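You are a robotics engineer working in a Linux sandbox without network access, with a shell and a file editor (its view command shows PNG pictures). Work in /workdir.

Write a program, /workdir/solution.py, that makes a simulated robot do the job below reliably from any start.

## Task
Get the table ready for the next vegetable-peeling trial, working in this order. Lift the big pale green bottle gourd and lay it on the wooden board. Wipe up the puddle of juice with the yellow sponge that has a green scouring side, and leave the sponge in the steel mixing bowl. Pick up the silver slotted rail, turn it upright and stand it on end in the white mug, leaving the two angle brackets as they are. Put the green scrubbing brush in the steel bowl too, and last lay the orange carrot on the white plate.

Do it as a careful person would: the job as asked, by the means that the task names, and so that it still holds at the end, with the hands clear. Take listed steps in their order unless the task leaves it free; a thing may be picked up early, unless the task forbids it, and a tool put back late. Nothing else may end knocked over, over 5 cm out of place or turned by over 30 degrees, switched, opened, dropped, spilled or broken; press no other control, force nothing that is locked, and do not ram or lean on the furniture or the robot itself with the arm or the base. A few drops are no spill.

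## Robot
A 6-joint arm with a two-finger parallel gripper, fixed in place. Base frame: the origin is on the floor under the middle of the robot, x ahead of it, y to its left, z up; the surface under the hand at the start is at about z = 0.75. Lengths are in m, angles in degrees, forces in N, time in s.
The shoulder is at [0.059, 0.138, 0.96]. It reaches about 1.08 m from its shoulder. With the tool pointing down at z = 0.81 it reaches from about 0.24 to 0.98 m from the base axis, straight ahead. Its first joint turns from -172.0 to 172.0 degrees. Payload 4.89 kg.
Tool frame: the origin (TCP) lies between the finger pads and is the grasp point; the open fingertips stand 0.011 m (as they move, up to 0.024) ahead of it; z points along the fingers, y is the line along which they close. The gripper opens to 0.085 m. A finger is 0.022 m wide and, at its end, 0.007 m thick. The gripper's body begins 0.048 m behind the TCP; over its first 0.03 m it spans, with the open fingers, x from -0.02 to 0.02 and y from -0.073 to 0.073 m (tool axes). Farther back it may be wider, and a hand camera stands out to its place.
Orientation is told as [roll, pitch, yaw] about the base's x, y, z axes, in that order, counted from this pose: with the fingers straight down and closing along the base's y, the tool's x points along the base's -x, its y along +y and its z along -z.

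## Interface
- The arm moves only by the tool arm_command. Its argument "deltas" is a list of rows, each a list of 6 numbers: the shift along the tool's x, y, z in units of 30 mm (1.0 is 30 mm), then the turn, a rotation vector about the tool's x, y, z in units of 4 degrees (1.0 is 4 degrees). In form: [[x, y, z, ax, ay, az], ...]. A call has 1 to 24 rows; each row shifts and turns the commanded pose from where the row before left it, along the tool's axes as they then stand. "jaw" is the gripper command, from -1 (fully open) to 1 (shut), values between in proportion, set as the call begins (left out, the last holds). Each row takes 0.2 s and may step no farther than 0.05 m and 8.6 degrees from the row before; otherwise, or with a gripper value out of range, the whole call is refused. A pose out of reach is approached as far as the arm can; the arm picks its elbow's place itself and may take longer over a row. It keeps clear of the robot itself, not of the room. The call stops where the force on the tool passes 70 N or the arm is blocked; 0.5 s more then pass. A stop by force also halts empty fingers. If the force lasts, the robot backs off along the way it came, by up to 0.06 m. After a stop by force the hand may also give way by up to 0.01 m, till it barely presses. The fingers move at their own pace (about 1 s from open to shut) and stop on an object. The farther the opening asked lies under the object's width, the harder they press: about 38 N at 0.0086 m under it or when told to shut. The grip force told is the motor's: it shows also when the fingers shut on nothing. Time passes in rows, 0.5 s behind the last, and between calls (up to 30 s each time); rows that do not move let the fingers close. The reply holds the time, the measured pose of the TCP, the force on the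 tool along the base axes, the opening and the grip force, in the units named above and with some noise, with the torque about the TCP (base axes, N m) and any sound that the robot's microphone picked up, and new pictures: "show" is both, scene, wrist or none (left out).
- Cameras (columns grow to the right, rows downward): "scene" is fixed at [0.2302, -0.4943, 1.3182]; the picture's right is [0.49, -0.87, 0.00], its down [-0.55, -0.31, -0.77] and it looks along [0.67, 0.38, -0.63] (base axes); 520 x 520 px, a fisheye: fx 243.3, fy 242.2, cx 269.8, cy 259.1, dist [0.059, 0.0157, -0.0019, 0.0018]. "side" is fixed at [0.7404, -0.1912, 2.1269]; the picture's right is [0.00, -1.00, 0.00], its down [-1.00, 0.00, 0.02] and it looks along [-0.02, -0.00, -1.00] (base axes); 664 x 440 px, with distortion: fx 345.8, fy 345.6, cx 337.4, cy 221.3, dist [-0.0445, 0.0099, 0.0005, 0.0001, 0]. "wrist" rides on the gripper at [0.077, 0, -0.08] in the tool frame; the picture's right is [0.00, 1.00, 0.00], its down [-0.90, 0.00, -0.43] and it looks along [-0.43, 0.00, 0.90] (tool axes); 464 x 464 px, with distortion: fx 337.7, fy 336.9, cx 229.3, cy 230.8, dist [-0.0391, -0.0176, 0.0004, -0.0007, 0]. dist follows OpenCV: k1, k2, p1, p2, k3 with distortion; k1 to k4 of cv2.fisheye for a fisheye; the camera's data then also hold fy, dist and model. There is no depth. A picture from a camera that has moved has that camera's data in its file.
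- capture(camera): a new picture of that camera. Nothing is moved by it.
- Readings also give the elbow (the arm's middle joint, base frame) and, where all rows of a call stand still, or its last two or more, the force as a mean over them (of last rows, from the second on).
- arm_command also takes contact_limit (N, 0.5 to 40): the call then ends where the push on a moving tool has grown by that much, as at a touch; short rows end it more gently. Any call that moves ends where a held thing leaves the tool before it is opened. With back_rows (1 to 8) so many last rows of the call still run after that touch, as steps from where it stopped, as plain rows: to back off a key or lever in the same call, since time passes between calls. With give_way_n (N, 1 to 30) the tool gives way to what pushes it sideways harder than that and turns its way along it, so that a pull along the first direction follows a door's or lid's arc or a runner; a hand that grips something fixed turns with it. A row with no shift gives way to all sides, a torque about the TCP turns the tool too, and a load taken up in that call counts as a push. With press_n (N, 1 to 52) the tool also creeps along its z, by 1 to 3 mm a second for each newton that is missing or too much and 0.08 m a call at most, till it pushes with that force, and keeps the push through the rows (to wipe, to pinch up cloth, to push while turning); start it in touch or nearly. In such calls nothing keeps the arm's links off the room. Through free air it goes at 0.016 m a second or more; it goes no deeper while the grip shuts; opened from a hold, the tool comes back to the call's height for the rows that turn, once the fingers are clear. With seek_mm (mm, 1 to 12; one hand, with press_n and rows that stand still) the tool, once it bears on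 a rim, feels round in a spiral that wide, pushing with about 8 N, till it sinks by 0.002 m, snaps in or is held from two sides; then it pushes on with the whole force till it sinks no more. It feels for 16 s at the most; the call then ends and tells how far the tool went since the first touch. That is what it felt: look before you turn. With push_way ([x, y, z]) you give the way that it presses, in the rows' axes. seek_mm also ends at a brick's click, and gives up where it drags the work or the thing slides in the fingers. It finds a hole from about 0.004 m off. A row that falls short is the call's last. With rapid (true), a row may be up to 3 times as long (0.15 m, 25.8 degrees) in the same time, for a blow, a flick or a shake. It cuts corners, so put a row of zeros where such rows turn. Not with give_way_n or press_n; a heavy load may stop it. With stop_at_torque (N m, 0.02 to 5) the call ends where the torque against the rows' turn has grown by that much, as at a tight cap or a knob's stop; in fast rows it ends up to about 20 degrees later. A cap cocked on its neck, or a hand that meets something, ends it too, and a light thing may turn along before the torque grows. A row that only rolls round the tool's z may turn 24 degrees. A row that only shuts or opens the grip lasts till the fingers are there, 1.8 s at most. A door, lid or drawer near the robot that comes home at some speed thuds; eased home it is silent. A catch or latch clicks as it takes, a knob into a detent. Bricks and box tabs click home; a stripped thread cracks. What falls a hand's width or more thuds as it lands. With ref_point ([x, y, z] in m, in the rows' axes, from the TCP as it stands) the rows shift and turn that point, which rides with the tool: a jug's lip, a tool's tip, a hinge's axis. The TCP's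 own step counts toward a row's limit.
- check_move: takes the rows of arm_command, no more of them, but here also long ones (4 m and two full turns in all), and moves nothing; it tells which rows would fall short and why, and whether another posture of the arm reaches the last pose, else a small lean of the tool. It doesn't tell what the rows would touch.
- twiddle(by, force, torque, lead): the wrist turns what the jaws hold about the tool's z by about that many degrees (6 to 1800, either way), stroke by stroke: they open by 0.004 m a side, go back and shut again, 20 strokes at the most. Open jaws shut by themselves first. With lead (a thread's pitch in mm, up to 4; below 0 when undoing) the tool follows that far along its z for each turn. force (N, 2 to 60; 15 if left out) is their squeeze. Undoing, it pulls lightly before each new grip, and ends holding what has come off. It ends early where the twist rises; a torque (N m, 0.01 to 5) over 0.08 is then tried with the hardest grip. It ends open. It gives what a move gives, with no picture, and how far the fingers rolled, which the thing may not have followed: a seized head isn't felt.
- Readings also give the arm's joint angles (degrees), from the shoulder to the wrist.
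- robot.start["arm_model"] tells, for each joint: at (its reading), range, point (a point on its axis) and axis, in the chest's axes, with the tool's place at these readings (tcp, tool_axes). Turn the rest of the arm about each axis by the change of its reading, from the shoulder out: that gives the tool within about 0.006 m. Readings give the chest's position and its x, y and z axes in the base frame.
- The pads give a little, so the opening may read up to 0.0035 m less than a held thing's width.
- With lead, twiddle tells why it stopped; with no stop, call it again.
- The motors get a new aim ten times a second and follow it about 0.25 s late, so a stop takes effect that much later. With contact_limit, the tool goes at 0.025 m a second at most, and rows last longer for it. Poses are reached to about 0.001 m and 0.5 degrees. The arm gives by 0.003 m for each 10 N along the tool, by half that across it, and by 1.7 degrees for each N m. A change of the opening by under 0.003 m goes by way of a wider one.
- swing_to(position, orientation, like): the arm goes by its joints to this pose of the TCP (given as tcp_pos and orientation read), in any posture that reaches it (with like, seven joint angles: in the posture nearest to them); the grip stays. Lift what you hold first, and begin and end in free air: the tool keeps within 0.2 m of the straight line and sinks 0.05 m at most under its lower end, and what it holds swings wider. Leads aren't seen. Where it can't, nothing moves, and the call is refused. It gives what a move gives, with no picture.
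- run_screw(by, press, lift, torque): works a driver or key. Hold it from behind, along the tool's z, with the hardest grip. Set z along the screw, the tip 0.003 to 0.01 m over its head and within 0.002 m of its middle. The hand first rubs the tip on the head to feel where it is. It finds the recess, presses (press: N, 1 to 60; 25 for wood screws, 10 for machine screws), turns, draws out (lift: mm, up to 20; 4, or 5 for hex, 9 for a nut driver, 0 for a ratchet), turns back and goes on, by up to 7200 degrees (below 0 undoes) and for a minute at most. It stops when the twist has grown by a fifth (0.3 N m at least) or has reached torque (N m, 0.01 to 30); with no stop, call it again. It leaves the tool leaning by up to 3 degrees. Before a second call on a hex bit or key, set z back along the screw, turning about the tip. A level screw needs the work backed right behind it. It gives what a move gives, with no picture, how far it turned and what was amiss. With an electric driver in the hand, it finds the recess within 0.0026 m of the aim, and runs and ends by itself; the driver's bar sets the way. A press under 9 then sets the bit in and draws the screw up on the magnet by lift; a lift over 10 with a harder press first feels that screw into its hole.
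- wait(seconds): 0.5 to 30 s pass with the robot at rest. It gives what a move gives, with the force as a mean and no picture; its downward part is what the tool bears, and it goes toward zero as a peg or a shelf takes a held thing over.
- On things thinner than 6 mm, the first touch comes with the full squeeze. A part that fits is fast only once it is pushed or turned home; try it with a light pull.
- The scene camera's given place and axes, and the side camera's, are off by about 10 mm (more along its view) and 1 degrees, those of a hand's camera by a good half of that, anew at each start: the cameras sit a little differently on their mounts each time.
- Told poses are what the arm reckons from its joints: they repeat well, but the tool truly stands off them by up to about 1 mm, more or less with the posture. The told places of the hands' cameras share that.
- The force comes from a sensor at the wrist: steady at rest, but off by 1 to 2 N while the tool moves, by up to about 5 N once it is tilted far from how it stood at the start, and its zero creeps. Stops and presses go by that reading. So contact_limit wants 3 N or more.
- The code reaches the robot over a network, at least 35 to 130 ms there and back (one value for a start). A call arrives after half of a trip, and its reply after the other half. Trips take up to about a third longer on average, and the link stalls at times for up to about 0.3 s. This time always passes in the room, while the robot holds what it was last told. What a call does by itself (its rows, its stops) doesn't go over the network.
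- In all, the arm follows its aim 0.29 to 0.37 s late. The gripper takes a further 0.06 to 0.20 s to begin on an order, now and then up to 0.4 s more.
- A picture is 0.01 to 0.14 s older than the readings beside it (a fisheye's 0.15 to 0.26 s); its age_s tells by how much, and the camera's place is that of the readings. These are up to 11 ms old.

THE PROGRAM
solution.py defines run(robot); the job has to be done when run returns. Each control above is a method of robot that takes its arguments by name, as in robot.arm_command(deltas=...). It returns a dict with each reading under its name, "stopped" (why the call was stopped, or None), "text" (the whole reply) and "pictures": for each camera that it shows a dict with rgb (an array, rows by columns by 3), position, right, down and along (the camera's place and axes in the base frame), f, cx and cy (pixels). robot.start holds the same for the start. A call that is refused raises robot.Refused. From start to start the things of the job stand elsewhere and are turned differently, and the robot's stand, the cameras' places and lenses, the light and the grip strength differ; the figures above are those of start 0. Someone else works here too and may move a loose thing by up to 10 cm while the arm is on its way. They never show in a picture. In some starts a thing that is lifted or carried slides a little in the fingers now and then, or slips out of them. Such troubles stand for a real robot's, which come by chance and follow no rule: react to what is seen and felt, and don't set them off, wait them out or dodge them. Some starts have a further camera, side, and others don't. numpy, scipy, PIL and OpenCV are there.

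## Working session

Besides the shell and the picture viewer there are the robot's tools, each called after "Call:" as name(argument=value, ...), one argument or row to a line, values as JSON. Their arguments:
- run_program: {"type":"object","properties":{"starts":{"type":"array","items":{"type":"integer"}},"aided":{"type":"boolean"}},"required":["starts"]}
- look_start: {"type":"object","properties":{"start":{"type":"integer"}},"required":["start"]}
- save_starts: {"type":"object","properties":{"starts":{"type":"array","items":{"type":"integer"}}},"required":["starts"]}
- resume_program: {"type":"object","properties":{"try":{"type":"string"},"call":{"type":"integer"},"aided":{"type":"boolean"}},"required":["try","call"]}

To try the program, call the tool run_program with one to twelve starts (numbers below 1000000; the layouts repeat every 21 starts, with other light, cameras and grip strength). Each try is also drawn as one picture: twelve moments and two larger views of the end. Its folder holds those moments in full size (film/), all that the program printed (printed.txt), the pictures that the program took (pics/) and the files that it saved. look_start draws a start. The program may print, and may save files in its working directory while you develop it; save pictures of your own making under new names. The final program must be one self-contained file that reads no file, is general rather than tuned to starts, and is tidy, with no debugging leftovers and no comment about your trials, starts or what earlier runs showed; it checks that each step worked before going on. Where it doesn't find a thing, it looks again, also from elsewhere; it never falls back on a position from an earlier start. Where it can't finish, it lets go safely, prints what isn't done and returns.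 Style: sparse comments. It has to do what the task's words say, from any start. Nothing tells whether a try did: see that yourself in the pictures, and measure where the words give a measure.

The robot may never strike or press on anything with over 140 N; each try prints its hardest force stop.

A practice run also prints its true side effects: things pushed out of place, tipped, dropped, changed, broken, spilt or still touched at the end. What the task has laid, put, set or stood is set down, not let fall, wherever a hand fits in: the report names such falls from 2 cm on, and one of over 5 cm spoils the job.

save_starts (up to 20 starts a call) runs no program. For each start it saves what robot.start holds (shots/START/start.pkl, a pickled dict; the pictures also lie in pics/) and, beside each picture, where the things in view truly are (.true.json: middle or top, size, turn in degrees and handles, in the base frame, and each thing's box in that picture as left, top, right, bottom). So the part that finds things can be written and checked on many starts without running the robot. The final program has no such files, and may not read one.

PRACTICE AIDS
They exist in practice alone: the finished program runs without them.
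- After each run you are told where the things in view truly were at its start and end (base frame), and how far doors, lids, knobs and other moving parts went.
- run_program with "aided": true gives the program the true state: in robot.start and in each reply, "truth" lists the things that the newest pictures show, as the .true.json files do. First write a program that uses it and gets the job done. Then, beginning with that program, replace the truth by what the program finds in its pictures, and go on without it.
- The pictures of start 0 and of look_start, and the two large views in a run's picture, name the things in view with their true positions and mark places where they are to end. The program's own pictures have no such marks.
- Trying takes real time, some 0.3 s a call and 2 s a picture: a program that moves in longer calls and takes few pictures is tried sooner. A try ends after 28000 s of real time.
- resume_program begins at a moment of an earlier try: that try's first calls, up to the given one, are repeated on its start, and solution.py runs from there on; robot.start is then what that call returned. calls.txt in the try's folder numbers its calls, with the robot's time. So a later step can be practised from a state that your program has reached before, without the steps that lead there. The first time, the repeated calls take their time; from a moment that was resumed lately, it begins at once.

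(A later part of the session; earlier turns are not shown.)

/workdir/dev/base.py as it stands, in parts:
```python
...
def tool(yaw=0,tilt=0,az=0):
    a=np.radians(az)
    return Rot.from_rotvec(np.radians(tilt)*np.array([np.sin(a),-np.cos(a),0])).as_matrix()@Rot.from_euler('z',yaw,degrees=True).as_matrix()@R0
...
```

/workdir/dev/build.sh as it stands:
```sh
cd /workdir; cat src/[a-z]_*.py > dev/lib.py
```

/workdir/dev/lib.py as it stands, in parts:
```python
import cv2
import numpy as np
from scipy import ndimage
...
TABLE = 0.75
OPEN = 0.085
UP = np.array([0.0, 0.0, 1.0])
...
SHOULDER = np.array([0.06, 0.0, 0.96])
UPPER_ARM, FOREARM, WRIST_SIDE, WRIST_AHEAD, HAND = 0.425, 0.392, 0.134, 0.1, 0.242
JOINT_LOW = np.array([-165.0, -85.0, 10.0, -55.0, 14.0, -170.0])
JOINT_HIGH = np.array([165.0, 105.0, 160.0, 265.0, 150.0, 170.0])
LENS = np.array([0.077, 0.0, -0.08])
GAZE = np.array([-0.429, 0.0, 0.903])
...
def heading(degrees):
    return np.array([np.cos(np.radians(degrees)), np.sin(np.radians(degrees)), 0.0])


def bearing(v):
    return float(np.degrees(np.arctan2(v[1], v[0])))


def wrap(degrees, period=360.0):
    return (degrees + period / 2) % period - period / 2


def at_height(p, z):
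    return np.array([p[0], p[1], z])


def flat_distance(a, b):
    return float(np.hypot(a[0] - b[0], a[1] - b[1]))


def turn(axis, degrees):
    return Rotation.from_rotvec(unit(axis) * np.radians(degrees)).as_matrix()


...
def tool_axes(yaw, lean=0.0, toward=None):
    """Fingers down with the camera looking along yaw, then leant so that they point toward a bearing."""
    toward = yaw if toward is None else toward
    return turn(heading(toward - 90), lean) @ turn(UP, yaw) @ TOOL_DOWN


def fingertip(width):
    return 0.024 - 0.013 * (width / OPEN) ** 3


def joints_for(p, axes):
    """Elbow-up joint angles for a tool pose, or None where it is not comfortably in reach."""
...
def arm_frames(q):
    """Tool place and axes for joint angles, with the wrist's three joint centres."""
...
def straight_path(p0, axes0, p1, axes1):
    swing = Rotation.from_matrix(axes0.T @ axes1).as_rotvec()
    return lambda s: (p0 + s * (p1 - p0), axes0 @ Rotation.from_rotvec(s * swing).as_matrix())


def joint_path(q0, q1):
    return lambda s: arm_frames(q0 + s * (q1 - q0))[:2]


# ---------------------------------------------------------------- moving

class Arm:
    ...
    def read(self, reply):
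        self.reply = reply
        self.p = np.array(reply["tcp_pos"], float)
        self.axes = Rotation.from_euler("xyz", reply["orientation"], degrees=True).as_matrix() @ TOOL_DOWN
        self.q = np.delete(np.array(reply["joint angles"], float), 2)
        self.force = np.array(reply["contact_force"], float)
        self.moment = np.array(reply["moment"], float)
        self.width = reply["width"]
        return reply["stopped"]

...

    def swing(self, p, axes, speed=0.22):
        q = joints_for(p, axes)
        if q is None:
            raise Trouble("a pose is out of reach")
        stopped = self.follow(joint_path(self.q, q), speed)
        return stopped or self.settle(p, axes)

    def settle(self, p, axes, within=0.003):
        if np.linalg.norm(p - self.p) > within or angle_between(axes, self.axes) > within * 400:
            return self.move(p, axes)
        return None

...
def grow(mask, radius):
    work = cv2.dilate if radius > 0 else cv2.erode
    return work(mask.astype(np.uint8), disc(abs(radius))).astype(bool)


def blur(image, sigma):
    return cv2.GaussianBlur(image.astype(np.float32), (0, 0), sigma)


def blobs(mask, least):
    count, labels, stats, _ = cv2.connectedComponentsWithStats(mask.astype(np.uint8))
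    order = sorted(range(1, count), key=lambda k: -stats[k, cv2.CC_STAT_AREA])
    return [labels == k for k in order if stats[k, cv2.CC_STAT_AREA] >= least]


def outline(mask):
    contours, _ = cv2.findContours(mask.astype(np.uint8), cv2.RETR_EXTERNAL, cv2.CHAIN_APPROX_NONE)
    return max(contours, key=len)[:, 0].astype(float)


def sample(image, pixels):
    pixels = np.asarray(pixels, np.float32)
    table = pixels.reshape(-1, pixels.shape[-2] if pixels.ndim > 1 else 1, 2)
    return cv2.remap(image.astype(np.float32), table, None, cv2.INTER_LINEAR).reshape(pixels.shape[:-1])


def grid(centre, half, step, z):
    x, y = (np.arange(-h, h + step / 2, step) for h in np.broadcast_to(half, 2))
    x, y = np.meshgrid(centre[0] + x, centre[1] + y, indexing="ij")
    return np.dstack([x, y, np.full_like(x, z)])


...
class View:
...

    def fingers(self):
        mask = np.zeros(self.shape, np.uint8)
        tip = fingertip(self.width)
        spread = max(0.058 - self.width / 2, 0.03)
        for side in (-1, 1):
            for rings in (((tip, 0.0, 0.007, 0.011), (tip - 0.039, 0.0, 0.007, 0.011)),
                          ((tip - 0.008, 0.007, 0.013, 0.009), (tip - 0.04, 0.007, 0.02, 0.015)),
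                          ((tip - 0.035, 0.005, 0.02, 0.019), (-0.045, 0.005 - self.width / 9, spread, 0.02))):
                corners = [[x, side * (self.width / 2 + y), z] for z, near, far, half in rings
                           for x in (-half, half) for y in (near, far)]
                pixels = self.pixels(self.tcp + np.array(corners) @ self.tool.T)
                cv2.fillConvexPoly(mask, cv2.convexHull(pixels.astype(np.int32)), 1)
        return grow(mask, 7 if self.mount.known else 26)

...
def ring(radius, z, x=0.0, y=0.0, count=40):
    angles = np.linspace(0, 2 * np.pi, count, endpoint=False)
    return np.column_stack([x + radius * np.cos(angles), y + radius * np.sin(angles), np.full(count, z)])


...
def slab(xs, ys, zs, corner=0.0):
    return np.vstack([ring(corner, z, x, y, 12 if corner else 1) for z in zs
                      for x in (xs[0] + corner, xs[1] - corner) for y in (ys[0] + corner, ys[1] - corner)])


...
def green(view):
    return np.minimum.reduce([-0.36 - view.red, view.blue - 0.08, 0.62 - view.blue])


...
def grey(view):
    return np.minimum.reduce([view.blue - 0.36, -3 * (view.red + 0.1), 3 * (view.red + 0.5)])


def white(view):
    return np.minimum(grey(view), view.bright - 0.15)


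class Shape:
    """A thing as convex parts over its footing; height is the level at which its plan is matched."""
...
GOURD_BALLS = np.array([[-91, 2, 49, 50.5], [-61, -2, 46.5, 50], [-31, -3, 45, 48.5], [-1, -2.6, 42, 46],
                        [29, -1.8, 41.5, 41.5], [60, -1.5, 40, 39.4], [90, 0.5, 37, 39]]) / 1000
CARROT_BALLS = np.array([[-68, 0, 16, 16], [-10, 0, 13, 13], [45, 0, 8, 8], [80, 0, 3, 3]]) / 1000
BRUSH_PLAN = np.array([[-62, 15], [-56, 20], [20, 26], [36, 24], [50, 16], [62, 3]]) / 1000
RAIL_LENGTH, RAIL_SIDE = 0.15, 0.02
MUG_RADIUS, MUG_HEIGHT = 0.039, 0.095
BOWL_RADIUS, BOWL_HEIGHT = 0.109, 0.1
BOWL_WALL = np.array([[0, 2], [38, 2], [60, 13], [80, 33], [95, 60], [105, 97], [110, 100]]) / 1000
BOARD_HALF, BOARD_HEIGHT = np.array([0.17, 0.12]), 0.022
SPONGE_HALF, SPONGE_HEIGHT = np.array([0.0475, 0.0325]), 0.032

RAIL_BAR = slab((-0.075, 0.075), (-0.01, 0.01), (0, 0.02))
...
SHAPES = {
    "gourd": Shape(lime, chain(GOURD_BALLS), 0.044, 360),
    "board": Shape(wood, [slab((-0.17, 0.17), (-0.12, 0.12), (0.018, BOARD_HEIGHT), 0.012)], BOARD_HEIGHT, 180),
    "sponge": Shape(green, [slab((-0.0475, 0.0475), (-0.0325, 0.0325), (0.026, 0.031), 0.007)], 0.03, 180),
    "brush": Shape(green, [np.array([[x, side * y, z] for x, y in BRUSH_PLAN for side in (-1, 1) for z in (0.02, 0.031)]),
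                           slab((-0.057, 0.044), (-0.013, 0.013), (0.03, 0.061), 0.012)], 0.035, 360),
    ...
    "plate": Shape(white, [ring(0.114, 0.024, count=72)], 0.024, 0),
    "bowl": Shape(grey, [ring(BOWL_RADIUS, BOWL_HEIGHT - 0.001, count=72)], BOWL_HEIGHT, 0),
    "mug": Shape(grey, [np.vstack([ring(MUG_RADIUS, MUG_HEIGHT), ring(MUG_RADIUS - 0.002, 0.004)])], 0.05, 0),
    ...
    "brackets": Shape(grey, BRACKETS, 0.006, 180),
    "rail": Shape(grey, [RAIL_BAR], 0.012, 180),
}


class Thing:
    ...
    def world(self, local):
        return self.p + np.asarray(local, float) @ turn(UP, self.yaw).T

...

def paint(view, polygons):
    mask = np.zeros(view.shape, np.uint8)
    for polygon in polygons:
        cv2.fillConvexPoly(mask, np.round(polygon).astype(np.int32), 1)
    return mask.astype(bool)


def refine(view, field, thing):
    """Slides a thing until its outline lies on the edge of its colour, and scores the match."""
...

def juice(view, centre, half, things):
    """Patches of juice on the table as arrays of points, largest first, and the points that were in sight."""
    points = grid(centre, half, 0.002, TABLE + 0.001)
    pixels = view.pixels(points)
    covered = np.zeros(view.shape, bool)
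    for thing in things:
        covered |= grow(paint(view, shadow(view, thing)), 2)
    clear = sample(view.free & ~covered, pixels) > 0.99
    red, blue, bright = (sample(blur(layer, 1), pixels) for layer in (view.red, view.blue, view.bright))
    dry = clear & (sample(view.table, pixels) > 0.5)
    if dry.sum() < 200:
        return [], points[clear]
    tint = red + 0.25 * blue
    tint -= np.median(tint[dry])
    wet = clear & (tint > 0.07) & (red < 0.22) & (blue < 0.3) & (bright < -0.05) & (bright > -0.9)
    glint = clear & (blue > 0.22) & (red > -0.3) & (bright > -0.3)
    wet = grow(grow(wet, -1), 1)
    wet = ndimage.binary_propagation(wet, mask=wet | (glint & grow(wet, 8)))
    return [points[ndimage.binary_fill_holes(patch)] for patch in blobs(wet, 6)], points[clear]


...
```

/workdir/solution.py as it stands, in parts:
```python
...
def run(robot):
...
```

View /workdir/dev/m.png

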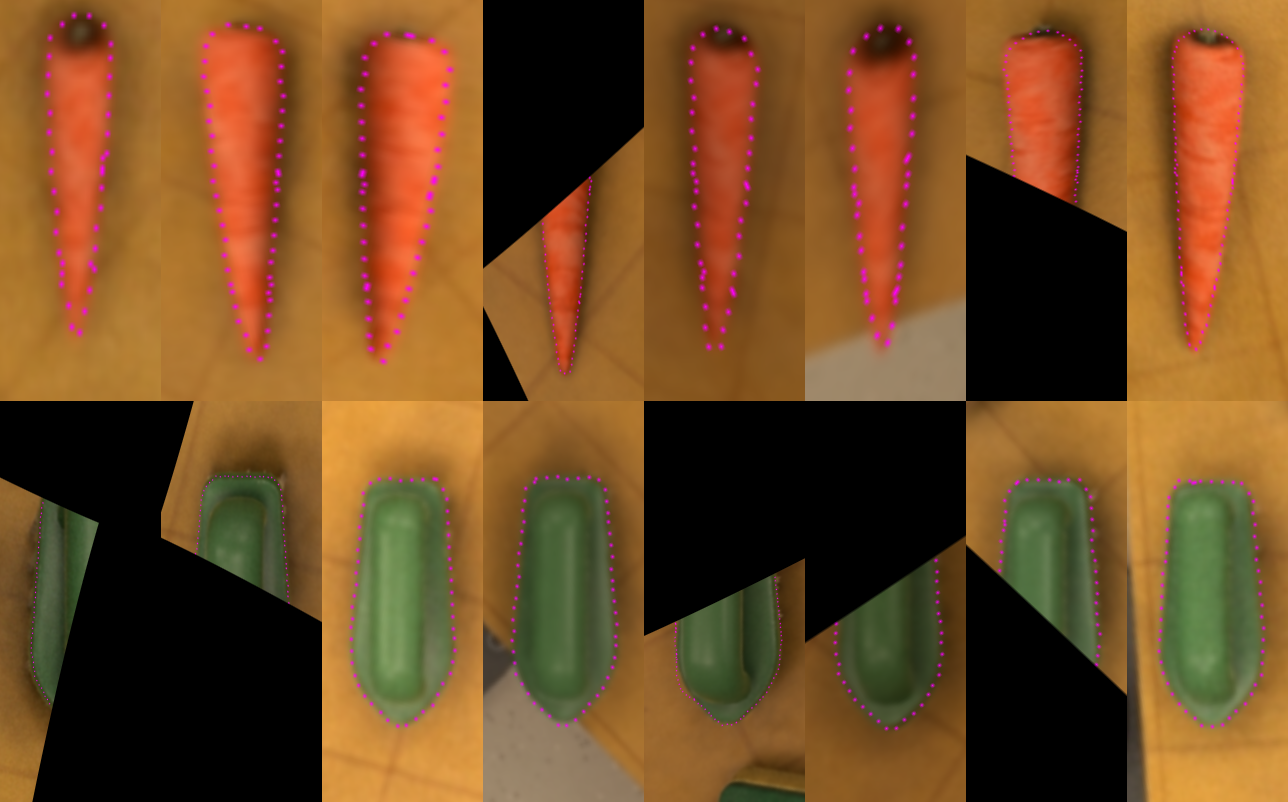

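```bash
cd /workdir; python3 - <<'E'
import re
p='src/a_motion.py'; s=open(p).read()
s=s.replace('import cv2\n','import copy\nimport itertools\n\nimport cv2\n',1)
s=s.replace('JOINT_LOW = np.array([-165.0, -85.0, 10.0, -55.0, 14.0, -170.0])','JOINT_LOW = np.array([-165.0, -85.0, 10.0, -55.0, 14.0, -172.0])')
s=s.replace('JOINT_HIGH = np.array([165.0, 105.0, 160.0, 265.0, 150.0, 170.0])','JOINT_HIGH = np.array([165.0, 105.0, 160.0, 265.0, 150.0, 172.0])')
s=s.replace('''def joint_path(q0, q1):
    return lambda s: arm_frames(q0 + s * (q1 - q0))[:2]


''','')
s=s.replace('''        self.moment = np.array(reply["moment"], float)
        self.width = reply["width"]
''','''        self.width, self.squeeze = reply["width"], reply["grasp_force"]
''')
s=s.replace("        self.reply = reply\n","")
i=s.index('    def swing('); j=s.index('    def settle(')
s=s[:i]+s[j:]
open(p,'w').write(s)

p='src/b_camera.py'; s=open(p).read()
s=s.replace('''    def fingers(self):''','''    def without(self, polygons, margin=4):
        view = copy.copy(self)
        view.free = self.free & ~grow(paint(self, polygons), margin)
        return view

    def fingers(self):''')
s=s.replace('''def outline(mask):
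    contours, _ = cv2.findContours(mask.astype(np.uint8), cv2.RETR_EXTERNAL, cv2.CHAIN_APPROX_NONE)
    return max(contours, key=len)[:, 0].astype(float)
''','''def paint(view, polygons):
    mask = np.zeros(view.shape, np.uint8)
    for polygon in polygons:
        cv2.fillConvexPoly(mask, np.round(polygon).astype(np.int32), 1)
    return mask.astype(bool)
''')
s=s.replace('''    def without(self''','''    def hull(self, points):
        return cv2.convexHull(self.pixels(points).astype(np.float32))[:, 0]

    def without(self''')
open(p,'w').write(s)

p='src/c_shapes.py'; s=open(p).read()
s=s.replace('''def paint(view, polygons):
    mask = np.zeros(view.shape, np.uint8)
    for polygon in polygons:
        cv2.fillConvexPoly(mask, np.round(polygon).astype(np.int32), 1)
    return mask.astype(bool)


''','')
s=s.replace('''def white(view):''','''def steel_or_green(view):
    return np.maximum(grey(view), green(view))


def white(view):''')
s=s.replace('"bowl": Shape(grey,','"bowl": Shape(steel_or_green,')
i=s.index('def juice(')
s=s[:i]+'''def solid(name):
    """Convex parts that hold all of a thing, down to its footing."""
    if name == "bowl":
        return [np.vstack([ring(radius + 0.003, z) for radius, z in BOWL_WALL])]
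    if name in ("board", "sponge", "brush"):
        return [np.vstack([part, part * [1, 1, 0]]) for part in SHAPES[name].parts]
    return SHAPES[name].parts


def shadows(view, things):
    parts = [thing.world(part) for thing in things for part in solid(thing.name)]
    return [view.hull(part) for part in parts if ((part - view.place) @ view.axes[:, 2]).min() > 0.01]


def juice(view, centre, half, things):
    """Patches of juice on the table as arrays of points, largest first, and the points that were in sight."""
    points = grid(centre, half, CELL, TABLE + 0.001)
    pixels = view.pixels(points)
    clear = sample(view.without(shadows(view, things), 2).free, pixels) > 0.99
    red, blue, bright = (sample(blur(layer, 1), pixels) for layer in (view.red, view.blue, view.bright))
    dry = clear & (sample(view.table, pixels) > 0.5)
    if dry.sum() < 200:
        return [], points[clear]
    tint = red + 0.25 * blue
    tint -= np.median(tint[dry])
    wet = clear & (tint > 0.07) & (red < 0.22) & (blue < 0.3) & (bright < -0.05) & (bright > -0.9)
    glint = clear & (blue > 0.22) & (red > -0.3) & (bright > -0.3)
    wet = grow(grow(wet, -1), 1)
    wet = ndimage.binary_propagation(wet, mask=wet | (glint & grow(wet, 8)))
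    return [points[ndimage.binary_fill_holes(patch)] for patch in blobs(wet, 6)], points[clear]
'''
s=s.replace("RAIL_LENGTH, RAIL_SIDE = 0.15, 0.02\n","CELL = 0.002\n")
s=s.replace("SPONGE_HALF, SPONGE_HEIGHT = np.array([0.0475, 0.0325]), 0.032\n","PLATE_FLOOR = 0.009\n")
s=s.replace("BOARD_HALF, BOARD_HEIGHT = np.array([0.17, 0.12]), 0.022","BOARD_HALF, BOARD_HEIGHT = np.array([0.17, 0.12]), 0.022")
open(p,'w').write(s)
E
cat > src/d_plan.py <<'E'


# ---------------------------------------------------------------- keeping clear

def box_balls(half_x, half_y, heights, radius):
    return np.array([[x * (half_x - radius), y * (half_y - radius), z, radius]
                     for x in (-1, -0.5, 0, 0.5, 1) for y in (-1, 1) for z in heights])


def hand_balls(width):
    tip, half = fingertip(width), width / 2
    knuckle = max(0.058, half + 0.03)
    finger = [(0.007, half + 0.004, tip - 0.004, 0.004), (0.004, half + 0.007, tip - 0.018, 0.008),
              (0.008, half + 0.01, tip - 0.038, 0.011), (0.008, knuckle - 0.012, -0.05, 0.013),
              (0.008, knuckle - 0.02, -0.075, 0.015)]
    body = [(0, 0, -0.088, 0.04), (0, 0, -0.13, 0.045), (0, 0, -0.18, 0.05), (-0.045, 0, -0.115, 0.025),
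            (0.083, 0, -0.093, 0.027), (0.05, 0, -0.12, 0.025)]
    return np.array([(i * x, j * y, z, r) for x, y, z, r in finger for i in (-1, 1) for j in (-1, 1)] + body)


BALLS = {
    "gourd": GOURD_BALLS,
    "sponge": box_balls(0.0475, 0.0325, (0.01, 0.022), 0.01),
    "rail": np.array([[x, 0, 0.01, 0.012] for x in np.linspace(-0.063, 0.063, 8)]),
    "brush": box_balls(0.062, 0.024, (0.012, 0.05), 0.012),
    "carrot": CARROT_BALLS,
}
WALLS = {
    "bowl": np.column_stack([BOWL_WALL, np.full(len(BOWL_WALL), 0.002)]),
    "plate": np.array([[0, 5, 4], [70, 5, 4], [113, 23, 2]]) / 1000,
    "mug": np.array([[0, 4, 3], [36, 4, 3], [37, 93, 2.5]]) / 1000,
}
ROBOT_FOOT = [(np.array([-0.3, -0.3, 0.0]), np.array([0.19, 0.3, 0.8])),
              (np.array([-0.03, -0.09, 0.0]), np.array([0.15, 0.09, 1.04]))]
HANDLE_PLACES = ring(0.069, 0.055, count=24)
WRIST_RADIUS = 0.07


def box_gap(points, low, high):
    beyond = np.maximum(low - points, points - high)
    return np.linalg.norm(np.maximum(beyond, 0), axis=-1) + np.minimum(beyond.max(-1), 0)


def chain_gap(points, balls):
    """Distance to the surface swept by a row of balls, each given by its coordinates and its radius."""
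    start, span = balls[:-1], np.diff(balls, axis=0)
    offset = points[..., None, :] - start[:, :-1]
    share = np.clip((offset * span[:, :-1]).sum(-1) / (span[:, :-1] ** 2).sum(-1), 0, 1)
    distance = np.linalg.norm(offset - share[..., None] * span[:, :-1], axis=-1)
    return (distance - start[:, -1] - share * span[:, -1]).min(-1)


def thing_gap(thing, points):
    local = thing.local(points)
    if thing.name in ("gourd", "carrot"):
        return chain_gap(local, BALLS[thing.name])
    if thing.name in WALLS:
        return chain_gap(np.stack([np.hypot(local[..., 0], local[..., 1]), local[..., 2]], -1), WALLS[thing.name])
    return np.min([box_gap(local, part.min(0) * [1, 1, 0], part.max(0)) for part in SHAPES[thing.name].parts], 0)


class Scene:
    """The things as they were last seen."""

    def __init__(self):
        self.things = {}
        self.stowed = {}
        self.handle = np.ones(len(HANDLE_PLACES), bool)

    def gap(self, points, skip=()):
        gap = np.min([box_gap(points, *box) for box in ROBOT_FOOT], 0)
        for name, thing in self.things.items():
            shape = SHAPES[thing.name]
            near = box_gap(points - thing.p, -shape.reach, [shape.reach, shape.reach, shape.top]) < 0.13
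            if name in skip or not near.any():
                continue
            gap[near] = np.minimum(gap[near], thing_gap(thing, points[near]))
            if name == "mug":
                for place in HANDLE_PLACES[self.handle]:
                    loop = np.array([[*(thing.p + place * [0.87, 0.87, z]), 0.017] for z in (0.6, 1.3)])
                    gap[near] = np.minimum(gap[near], chain_gap(points[near], loop))
        return gap

    def clearance(self, qs, balls, skip=()):
        """For each arm posture, the least gap of hand and wrist to the things, and their least height."""
        frames = [arm_frames(q) for q in qs]
        points = np.array([np.vstack([p + balls[:, :3] @ axes.T, wrist]) for p, axes, wrist in frames])
        radii = np.concatenate([balls[:, 3], np.full(3, WRIST_RADIUS)])
        return (self.gap(points, skip) - radii).min(1), (points[..., 2] - radii).min(1) - TABLE

    def strain(self, poses, balls, skip=(), room=0.012):
        """A penalty for a straight run through poses that is tight or stretched; infinite if it is blocked."""
        steps = [straight_path(*a, *b)(s) for a, b in zip(poses, poses[1:]) for s in (0.25, 0.5, 0.75)]
        qs = []
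        for pose in poses + steps:
            qs.append(joints_for(*pose))
            if qs[-1] is None:
                return np.inf
        gap, height = (values.min() for values in self.clearance(qs, balls, skip))
        qs = np.array(qs)
        if gap < 0.0005 or height < 0.0005 or np.ptp(qs[:, 5]) > 120:
            return np.inf
        return 4 * max(0, 1 - gap / room) ** 2 + max(0, 24 - qs[:, 2].min()) / 10 + max(0, 24 - qs[:, 4].min()) / 10

    def support(self, p):
        board, plate = self.things.get("board"), self.things.get("plate")
        if board and np.all(np.abs(board.local(p)[:2]) < BOARD_HALF):
            return TABLE + BOARD_HEIGHT
        if plate and flat_distance(p, plate.p) < 0.1:
            return TABLE + PLATE_FLOOR
        return TABLE

    def update(self, name, thing):
        old = self.things.get(name)
        self.things[name] = thing
        if old and flat_distance(old.p, thing.p) > 0.012:
            if name == "mug":
                self.handle[:] = True
            for content, holder in self.stowed.items():
                if holder == name:
                    self.things[content].p[:2] += (thing.p - old.p)[:2]


# ---------------------------------------------------------------- choosing poses

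class Grip:
    """Where a thing is gripped, in its own frame, and the leans and openings to choose from, the best first."""

    def __init__(self, point, shut, held, openings, ahead=(0,), aside=(0,), twists=(0,), flips=(0, 180), shifts=(0,)):
        self.point, self.shut, self.held, self.openings = np.array(point), shut, held, openings
        self.ahead, self.aside, self.twists, self.flips, self.shifts = ahead, aside, twists, flips, shifts


GRIPS = {
    "gourd": Grip((0.047, -0.0016, 0.04), 0.0, (0.05, 0.084), (OPEN,), ahead=(0, 4, 8, -8, -16),
                  aside=(0, 8, -8, 16, -16, 22, -22, 28, -28), flips=(0,)),
    "sponge": Grip((0.0, 0.0, 0.026), 0.045, (0.044, 0.06), (OPEN, 0.074), ahead=(0, -12, 12), shifts=(0, 0.012, -0.012)),
    "rail": Grip((-0.066, 0.0, 0.029), 0.0, (0.014, 0.03), (0.045, 0.032), ahead=(20, 30, 10)),
    "brush": Grip((-0.007, 0.0, 0.061), 0.0, (0.015, 0.07), (0.06, 0.042), ahead=(0, -12, -24, 12), aside=(0, 10, -10)),
    "carrot": Grip((-0.025, 0.0, 0.014), 0.0, (0.012, 0.04), (0.055, 0.044), twists=(0, 16, -16),
                   ahead=(0, 12, -12, 24, -24, 32, -32, -40, -48), aside=(0, 9, -9, 18, -18)),
}
GOURD_SAG = 30.0


class Load:
    """A thing in the hand, described in the tool's frame."""

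    def __init__(self, name, thing, p, axes):
        self.name, self.origin = name, (p, axes)
        self.attitude = axes.T @ turn(UP, thing.yaw)
        self.foot = axes.T @ (thing.p - p)
        self.balls = np.column_stack([self.in_tool(BALLS[name][:, :3]), BALLS[name][:, 3]])
        self.carried = self.balls.copy()
        if name == "gourd":
            self.carried[:, :3] = self.balls[:, :3] @ turn([0, 1, 0], -GOURD_SAG).T

    def in_tool(self, local):
        return self.foot + np.asarray(local) @ self.attitude.T

    def thing(self, p, axes):
        return Thing(self.name, p + axes @ self.foot, bearing(axes @ self.attitude[:, 0]))

    def shadows(self, view):
        return [view.hull(view.tcp + self.in_tool(part) @ view.tool.T) for part in solid(self.name)]


def cheapest(options, judge):
    """The outcome of the option whose own cost plus the penalty that the judge gives it is least."""
    least, best = np.inf, None
    for cost, *option in sorted(options, key=lambda entry: entry[0]):
        if cost >= least:
            break
        penalty, outcome = judge(*option)
        if cost + penalty < least:
            least, best = cost + penalty, outcome
    return best


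def effort(q, pose):
    goal = joints_for(*pose)
    return np.inf if goal is None else np.abs(goal - q).max() / 120


def backed(pose, distance):
    return pose[0] - distance * pose[1][:, 2], pose[1]


def raised(pose, height):
    return pose[0] + height * UP, pose[1]


def plan_look(scene, q, target, distance, balls, gaze=GAZE, yaws=range(-135, 181, 45)):
    outward = bearing(target - SHOULDER)
    options = []
    for yaw, lean in itertools.product(yaws, range(-24, 49, 12)):
        axes = tool_axes(outward + yaw, lean, outward)
        slant = np.degrees(np.arccos(-(axes @ gaze)[2]))
        options.append((max(slant, 14) / 14, (target - axes @ (gaze * distance + LENS), axes)))
    return cheapest(options, lambda pose: (effort(q, pose) + scene.strain([pose], balls, room=0.04), pose))


def plan_grasp(scene, q, name, ahead=None):
    """The pose and opening for gripping a thing."""
    grip, seen = GRIPS[name], scene.things[name]
    ahead = grip.ahead[0] if ahead is None else ahead
    options = []
    for flip, lean, aside, twist, shift, opening in itertools.product(
            grip.flips, grip.ahead, grip.aside, grip.twists, grip.shifts, grip.openings):
        cost = abs(lean - ahead) / 12 + abs(aside) / 7 + abs(twist) / 8 + abs(shift) * 80 + grip.openings.index(opening)
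        options.append((cost, flip, lean, aside, twist, shift, opening))

    def judge(flip, lean, aside, twist, shift, opening):
        thing = Thing(name, seen.p, seen.yaw + flip * (SHAPES[seen.name].period == 180))
        yaw = seen.yaw + flip + twist
        axes = turn(heading(yaw), aside) @ tool_axes(yaw, lean)
        p = thing.world(grip.point + [shift, 0, 0])
        tips = np.vstack([hand_balls(width)[:4] for width in (opening, max(grip.held[0], grip.shut))])
        p[2] = max(p[2], thing.p[2] + 0.0025 - ((tips[:, :3] @ axes.T)[:, 2] - tips[:, 3]).min())
        penalty = effort(q, backed((p, axes), HOVER))
        if np.isfinite(penalty):
            penalty += scene.strain([backed((p, axes), HOVER), backed((p, axes), 0.04), (p, axes)], hand_balls(opening), [name])
        if np.isfinite(penalty) and plan_lift(name, thing, (p, axes)) is None:
            penalty = np.inf
        return penalty, ((p, axes), opening, thing)

    return cheapest(options, judge)


def plan_lift(name, thing, pose):
    """The poses through which a gripped thing is lifted clear."""
    if name == "gourd":
        first = (pose[0] + 0.07 * UP - 0.035 * heading(thing.yaw), pose[1])
    else:
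        first = raised(pose, 0.05)
    for inward in (0.0, 0.025):
        top = (first[0] + 0.06 * UP - inward * heading(bearing(pose[0] - SHOULDER)), pose[1])
        if joints_for(*first) is not None and joints_for(*top) is not None:
            return [first, top]
    return None


def resting_pose(scene, load, holder, attitude, offset=0.0):
    """The tool pose at which the load, turned to an attitude and lowered over a holder's middle, first touches."""
    axes = attitude @ load.attitude.T
    centres = load.balls[:, :3] @ axes.T
    p = at_height(holder.p + offset - (centres.max(0) + centres.min(0)) / 2, TABLE - (centres[:, 2] - load.balls[:, 3]).min())
    heights = np.arange(0.13, 0, -0.002)
    touching = (scene.gap(p + centres + heights[:, None, None] * UP) - load.balls[:, 3]).min(1) <= 0
    return p + UP * heights[touching.argmax() if touching.any() else -1], axes


def plan_placing(scene, q, load, holder_name, opening):
    """The poses for putting a load into or onto a holder: on view, above it, at rest, and drawn back."""
    holder = scene.things[holder_name]
    outward = bearing(holder.p - SHOULDER)
    if load.name == "gourd":
        options = [(abs(off) / 10, turn(UP, holder.yaw + flip + off), 0.0) for flip in (0, 180) for off in (0, 15, -15, 30, -30)]
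    elif load.name == "rail":
        options = [(abs(abs(off) - 80) / 40, turn(UP, outward + off + 180) @ turn([0, 1, 0], 90), 0.0) for off in range(-150, 151, 10)]
    else:
        options = [(lean / 8 + abs(out) * 60, turn(heading(outward - 90), lean) @ turn(UP, yaw), out * heading(outward))
                   for yaw in range(0, 360, 20) for lean in range(0, 49, 8) for out in (0.0, -0.015, 0.015)]

    def judge(attitude, offset):
        axes = attitude @ load.attitude.T
        if not np.isfinite(effort(q, (holder.p + offset + 0.08 * UP - axes @ load.foot, axes))):
            return np.inf, None
        rest = resting_pose(scene, load, holder, attitude, offset)
        if load.name == "gourd":
            above = (rest[0] + 0.075 * UP - 0.035 * attitude[:, 0], axes)
            view, away = raised(above, 0.055), backed(rest, 0.12)
        elif load.name == "rail":
            above = raised(rest, 0.115)
            view, away = raised(above, 0.015), backed(rest, 0.08)
        else:
            above = backed(raised(rest, 0.035), 0.02)
            view, away = backed(above, 0.13), backed(rest, 0.17)
        penalty = effort(q, view) + scene.strain([raised(rest, -0.005), away], hand_balls(opening))
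        if np.isfinite(penalty):
            penalty += scene.strain([view, above, rest], hand_balls(opening))
        if np.isfinite(penalty) and load.name != "gourd":
            penalty += scene.strain([view, above], load.carried, room=0.008)
        return penalty, (view, above, rest, away)

    return cheapest(options, judge)


def plan_route(scene, q0, q1, balls, floor):
    """A path by the joints, arched as much as it takes to pass over everything."""
    marks = np.linspace(0, 1, 21)
    best = None
    for rise in (0, 3, 6, 10, 15, 22, 30):
        def path(s, rise=rise):
            return q0 + s * (q1 - q0) - rise * np.sqrt(abs(np.sin(np.pi * s))) ** 1.5 * np.array([0, 1, 0, 1, 0, 0])

        gap, height = scene.clearance([path(s) for s in marks], balls)
        places = np.array([arm_frames(path(s))[0] for s in marks])
        shortfall = 0.0
        for values, wanted in ((gap, 0.03), (height, floor)):
            ramps = [values[end] + 0.3 * np.linalg.norm((places - places[end])[:, :2], axis=1) for end in (0, -1)]
            shortfall = max(shortfall, (np.minimum(np.minimum(*ramps), wanted) - values).max())
        if best is None or shortfall < best[0] - 0.002:
            best = shortfall, path, gap[1:-1].min() - min(0, gap[0], gap[-1])
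        if shortfall < 0.005:
            break
    return best[1] if best[2] > 0 else None


def plan_strokes(scene, q, load, wet):
    """Lengthwise strokes of the sponge, as pairs of tool poses, that together pass over the most juice."""
    balls = np.vstack([hand_balls(GRIPS["sponge"].shut), load.balls])
    board = scene.things.get("board")
    middle = at_height(wet.mean(0), TABLE)
    options = []
    for yaw in (board.yaw if board else 0) + np.arange(0, 180, 30):
        along, across = ((wet - middle) @ heading(yaw + off) for off in (0, 90))
        stops = np.arange(along.min() - 0.05, along.max() + 0.05, 0.004)
        lanes = np.arange(across.min() - 0.024, across.max() + 0.024, 0.003)
        sides = [turn(UP, yaw + flip) @ load.attitude.T for flip in (0, 180)]
        axes = min(sides, key=lambda axes: effort(q, (middle - axes @ load.foot, axes)))
        tcp = middle - axes @ load.foot + lanes[:, None, None] * heading(yaw + 90) + stops[:, None] * heading(yaw)
        free = (scene.gap(tcp[:, :, None] + balls[:, :3] @ axes.T) - balls[:, 3]).min(-1) > 0.0005
        runs = []
        for k, lane in enumerate(lanes):
            labels, count = ndimage.label(free[k])
            for label in range(1, count + 1):
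                first, last = stops[labels == label][[0, -1]]
                rubbed = np.minimum(last, along + 0.042) - np.maximum(first, along - 0.042)
                runs.append((lane, first, last, (rubbed > 0.015) & (np.abs(across - lane) < 0.027)))
        todo = np.any([run[3] for run in runs], 0) if runs else np.zeros(len(wet), bool)
        strokes, cleared = [], 0
        while todo.sum() >= SPECK and len(strokes) < 4:
            edge = np.flatnonzero(todo)[across[todo].argmin()]
            lane, first, last, covered = max((run for run in runs if run[3][edge]), key=lambda run: (
                (run[3] & todo).sum(), -np.abs(across[run[3] & todo] - run[0]).max()))
            ends = np.clip([along[covered].min() - 0.02, along[covered].max() + 0.02], first, last)
            strokes.append([(middle - axes @ load.foot + lane * heading(yaw + 90) + end * heading(yaw), axes)
                            for end in ends[::(-1) ** len(strokes)]])
            cleared += (covered & todo).sum()
            todo &= ~covered
        if strokes and all(joints_for(*pose) is not None for stroke in strokes for pose in stroke):
            options.append((cleared - 12 * len(strokes) - 6 * effort(q, strokes[0][0]), strokes))
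    return max(options, key=lambda option: option[0])[1] if options else []
E
sed -i 's/^GOURD_SAG = 30.0/GOURD_SAG = 30.0\nHOVER = 0.13\nSPECK = 6/' src/d_plan.py
cat > dev/t12.py <<'E'
import pickle,sys,time
from lib import *
np.set_printoptions(suppress=True,precision=2,linewidth=200)
L=pickle.load(open('L.pkl','rb'))
def scene_for(s,rng=None):
    sc=Scene()
    for n,(c,y) in L[s].items():
        sc.things[n]=Thing('rail in brackets' if n=='rail' else n,at_height(c,TABLE),y)
    sc.things['brackets']=Thing('brackets',sc.things['rail'].p,0)
    sc.handle=np.abs(wrap(np.arange(24)*15-L[s]['mug'][1]))<25
    sc.things['mug'].yaw=0
    return sc
def lean(ax): return np.degrees(np.arccos(np.clip(-ax[2,2],-1,1)))
def job(sc,log=print):
    q=joints_for(np.array([.5,0,1.1]),tool_axes(0))
    out=[]
    def go(pose,balls,floor=0.1):
        nonlocal q
        q1=joints_for(*pose); path=plan_route(sc,q,q1,balls,floor)
        if path is None: out.append('NOROUTE')
        else:
            r=(q+q1)[1]/2-path(.5)[1]
            if r>5: out.append(f'r{r:.0f}')
        q=q1
    for name,holder,op in [('gourd','board',OPEN),('sponge','bowl',.07),('rail','mug',.05),('brush','bowl',.05),('carrot','plate',.05)]:
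        t0=time.time()
        ahead=None
        if name=='brush': ahead=-np.clip((flat_distance(sc.things['bowl'].p,SHOULDER)-0.88)*170,0,24)
        g=plan_grasp(sc,q,name,ahead)
        if g is None: out.append(f'|{name} NOGRASP'); continue
        pose,opening,thing=g
        gap=sc.clearance([joints_for(*pose)],hand_balls(opening),[name])[0][0]
        out.append(f'|{name[:3]} l{lean(pose[1]):.0f} o{opening*1000:.0f} g{min(gap,.099)*1000:.0f}')
        go(backed(pose,HOVER),hand_balls(OPEN))
        load=Load(name,thing,*pose); del sc.things[name]
        q=joints_for(*plan_lift(name,thing,pose)[-1])
        if name=='sponge':
            c=sc.things['brackets'].p+[-.099,.279,0]; wet=grid(c,0.04,0.002,TABLE).reshape(-1,3); wet=wet[np.linalg.norm(wet-c,axis=1)<0.036]
            wet=wet[sc.gap(wet+0.003*UP)>0.001]
            t1=time.time(); st=plan_strokes(sc,q,load,wet); out.append(f'strokes{len(st)} {time.time()-t1:.1f}s')
        pl=plan_placing(sc,q,load,holder,op)
        if pl is None: out.append('NOPLACE'); continue
        view,above,rest,away=pl
        go(view,np.vstack([hand_balls(0.05),load.carried]),0.04 if name=='gourd' else 0.1)
        tilt=np.degrees(np.arccos(np.clip((rest[1]@load.attitude)[2,2],-1,1)))
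        gap=sc.clearance([joints_for(*rest)],hand_balls(op))[0][0]
        out.append(f'> t{tilt:.0f} z{rest[0][2]:.3f} g{min(gap,.099)*1000:.0f} e{joints_for(*rest)[2]:.0f} {time.time()-t0:.1f}s')
        t=load.thing(*rest)
        if name=='rail': t=Thing('rail upright',sc.things['mug'].p+0.007*UP,0)
        if name=='sponge': t=Thing('sponge',sc.things['bowl'].p+0.01*UP,t.yaw)
        sc.things[name]=t
        q=joints_for(*away)
    return ' '.join(out)
if __name__=='__main__':
    for s in range(21): print(s,job(scene_for(s)))
E
python3 - <<'E'
p='/workdir/src/c_shapes.py'; s=open(p).read()
s=s.replace('''    "rail": Shape(grey, [RAIL_BAR], 0.012, 180),
''','''    "rail": Shape(grey, [RAIL_BAR], 0.012, 180),
    "rail upright": Shape(grey, [slab((-0.012, 0.012), (-0.012, 0.012), (0, 0.15))], 0.15, 0),
''')
open(p,'w').write(s)
E
cd dev; sh build.sh; python3 t12.py
```

```text
0 |gou l0 o85 g99 > t0 z0.816 g33 e135 0.0s |spo l0 o85 g57 strokes2 0.6s > t16 z0.793 g15 e24 0.8s |rai l20 o45 g12 > t90 z0.897 g36 e66 0.1s |bru l12 o60 g99 > t8 z0.856 g41 e30 0.1s |car l12 o55 g99 > t8 z0.801 g18 e94 0.6s
1 |gou l0 o85 g99 > t0 z0.816 g33 e138 0.0s |spo l0 o85 g32 strokes2 0.6s > t24 z0.796 g13 e21 0.9s |rai l10 o45 g13 > t90 z0.897 g37 e57 0.1s |bru l24 o60 g76 > t8 z0.859 g44 e29 0.1s |car l0 o55 g99 > t8 z0.801 g19 e119 0.3s
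2 |gou l0 o85 g88 > t0 z0.816 g33 e128 0.0s |spo l0 o85 g16 strokes4 0.6s > t8 z0.798 g14 e32 1.1s |rai l20 o45 g12 > t90 z0.897 g36 e92 0.1s |bru l12 o60 g84 > t8 z0.857 g40 e36 0.1s |car l9 o55 g99 > t8 z0.802 g16 e130 0.2s
3 |gou l0 o85 g99 > t0 z0.816 g33 e125 0.0s |spo l0 o85 g70 strokes2 0.6s > t32 z0.804 g3 e21 1.0s |rai l20 o45 g14 > t90 z0.897 g36 e64 0.1s |bru l24 o60 g46 > t16 z0.861 g38 e24 0.1s |car l0 o55 g99 > t8 z0.801 g19 e111 0.3s
4 |gou l0 o85 g99 > t0 z0.816 g33 e132 0.0s |spo l0 o85 g19 strokes2 0.6s > t16 z0.792 g16 e37 0.9s |rai l20 o45 g12 > t90 z0.897 g36 e75 0.1s |bru l12 o60 g74 > t8 z0.857 g40 e33 0.3s |car l0 o55 g99 > t8 z0.799 g16 e131 0.6s
5 |gou l0 o85 g99 > t0 z0.816 g33 e128 0.0s |spo l0 o85 g59 strokes2 0.7s > t0 z0.794 g15 e51 1.3s |rai l20 o45 g12 > t90 z0.897 g36 e55 0.1s |bru l24 o60 g30 > t0 z0.851 g37 e58 0.1s |car l12 o55 g99 > t8 z0.800 g17 e117 0.6s
6 |gou l0 o85 g99 > t0 z0.816 g33 e128 0.0s |spo l0 o85 g6 strokes2 0.7s > t0 z0.792 g15 e58 1.2s |rai l20 o45 g12 > t90 z0.897 g36 e111 0.1s |bru l12 o60 g8 > t0 z0.851 g38 e64 0.1s |car l0 o55 g99 > t8 z0.799 g16 e113 0.4s
7 |gou l8 o85 g99 > t0 z0.816 g32 e107 0.0s |spo l0 o85 g74 strokes2 0.7s > t0 z0.792 g15 e42 1.4s |rai l20 o45 g14 r10 > t90 z0.897 g36 e78 0.1s |bru l0 o60 g48 > t0 z0.851 g39 e48 0.4s |car l12 o55 g99 > t8 z0.801 g18 e123 0.5s
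8 |gou l0 o85 g99 > t0 z0.816 g33 e129 0.0s |spo l0 o85 g4 strokes2 0.7s > t16 z0.801 g12 e27 1.1s |rai l20 o45 g14 r6 > t90 z0.897 g36 e80 0.1s |bru l12 o60 g41 > t8 z0.857 g41 e25 0.2s |car l0 o55 g99 > t8 z0.797 g14 e107 0.6s
9 |gou l0 o85 g99 > t0 z0.816 g33 e114 0.0s |spo l0 o85 g19 strokes2 0.7s > t16 z0.793 g13 e25 1.0s |rai l20 o45 g14 > t90 z0.897 g36 e59 0.1s |bru l12 o60 g96 > t8 z0.859 g45 e27 0.1s |car l0 o55 g88 > t8 z0.801 g19 e137 0.4s
10 |gou l0 o85 g99 > t0 z0.816 g33 e135 0.0s |spo l0 o85 g76 strokes2 0.7s > t16 z0.793 g15 e32 1.0s |rai l20 o45 g12 > t90 z0.897 g36 e64 0.1s |bru l12 o60 g32 > t8 z0.857 g42 e40 0.1s |car l32 o55 g99 > t8 z0.800 g17 e124 0.7s
11 |gou l4 o85 g99 > t0 z0.816 g33 e120 0.0s |spo l0 o85 g44 strokes2 0.7s > t24 z0.803 g13 e21 1.1s |rai l20 o45 g14 r6 > t90 z0.897 g36 e67 0.1s |bru l24 o60 g75 > t8 z0.859 g45 e21 0.1s |car l22 o55 g99 > t8 z0.805 g15 e96 0.5s
12 |gou l0 o85 g99 > t0 z0.816 g33 e132 0.0s |spo l0 o85 g15 strokes2 0.7s > t8 z0.788 g12 e42 1.3s |rai l20 o45 g12 > t90 z0.897 g36 e83 0.1s |bru l0 o60 g97 > t8 z0.856 g40 e42 0.2s |car l0 o55 g99 > t8 z0.800 g17 e119 0.4s
13 |gou l4 o85 g99 > t0 z0.816 g33 e113 0.0s |spo l0 o85 g90 strokes2 0.7s > t24 z0.802 g12 e25 1.2s |rai l20 o45 g14 > t90 z0.897 g36 e57 0.0s |bru l24 o60 g58 > t8 z0.859 g35 e25 0.1s |car l18 o55 g99 > t8 z0.806 g17 e126 0.3s
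14 |gou l11 o85 g99 > t0 z0.816 g26 e113 0.0s |spo l0 o85 g41 strokes2 0.7s > t32 z0.804 g3 e15 1.2s |rai l20 o45 g14 > t90 z0.897 g36 e44 0.0s |bru l24 o60 g99 > t16 z0.861 g16 e24 0.2s |car l24 o55 g90 > t8 z0.801 g19 e119 0.4s
15 |gou l0 o85 g99 > t0 z0.816 g33 e142 0.0s |spo l0 o85 g18 strokes2 0.8s > t8 z0.798 g16 e34 1.1s |rai l20 o45 g12 > t90 z0.897 g36 e80 0.1s |bru l12 o60 g76 > t0 z0.851 g38 e34 0.2s |car l0 o55 g99 > t8 z0.800 g17 e100 0.6s
16 |gou l0 o85 g99 > t0 z0.816 g33 e132 0.0s |spo l0 o85 g57 strokes2 0.7s > t8 z0.798 g15 e33 1.0s |rai l20 o45 g12 > t90 z0.897 g36 e56 0.1s |bru l24 o60 g45 > t0 z0.851 g37 e40 0.2s |car l32 o55 g99 > t0 z0.793 g12 e128 0.4s
17 |gou l4 o85 g99 > t0 z0.816 g33 e117 0.0s |spo l0 o85 g65 strokes2 0.7s > t24 z0.803 g13 e21 1.1s |rai l20 o45 g14 r6 > t90 z0.897 g36 e66 0.1s |bru l24 o60 g61 > t16 z0.864 g19 e28 0.1s |car l0 o55 g99 > t8 z0.799 g16 e109 0.4s
18 |gou l4 o85 g99 > t0 z0.816 g33 e118 0.0s |spo l0 o85 g63 strokes2 0.7s > t24 z0.796 g14 e25 0.9s |rai l20 o45 g14 > t90 z0.897 g36 e63 0.1s |bru l24 o60 g70 > t0 z0.851 g37 e24 0.1s |car l9 o55 g99 > t8 z0.802 g15 e113 0.4s
19 |gou l0 o85 g99 > t0 z0.816 g33 e125 0.0s |spo l0 o85 g69 strokes2 0.7s > t16 z0.793 g16 e23 1.0s |rai l10 o45 g13 > t90 z0.897 g37 e52 0.1s |bru l12 o60 g63 > t8 z0.858 g43 e22 0.2s |car l0 o55 g99 > t8 z0.801 g19 e115 0.4s
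20 |gou l0 o85 g99 > t0 z0.816 g33 e128 0.0s |spo l0 o85 g72 strokes2 0.7s > t8 z0.787 g12 e44 1.2s |rai l20 o45 g12 > t90 z0.897 g36 e91 0.1s |bru l12 o60 g23 > t0 z0.851 g38 e40 0.2s |car l32 o55 g99 > t8 z0.800 g18 e138 0.6s
```

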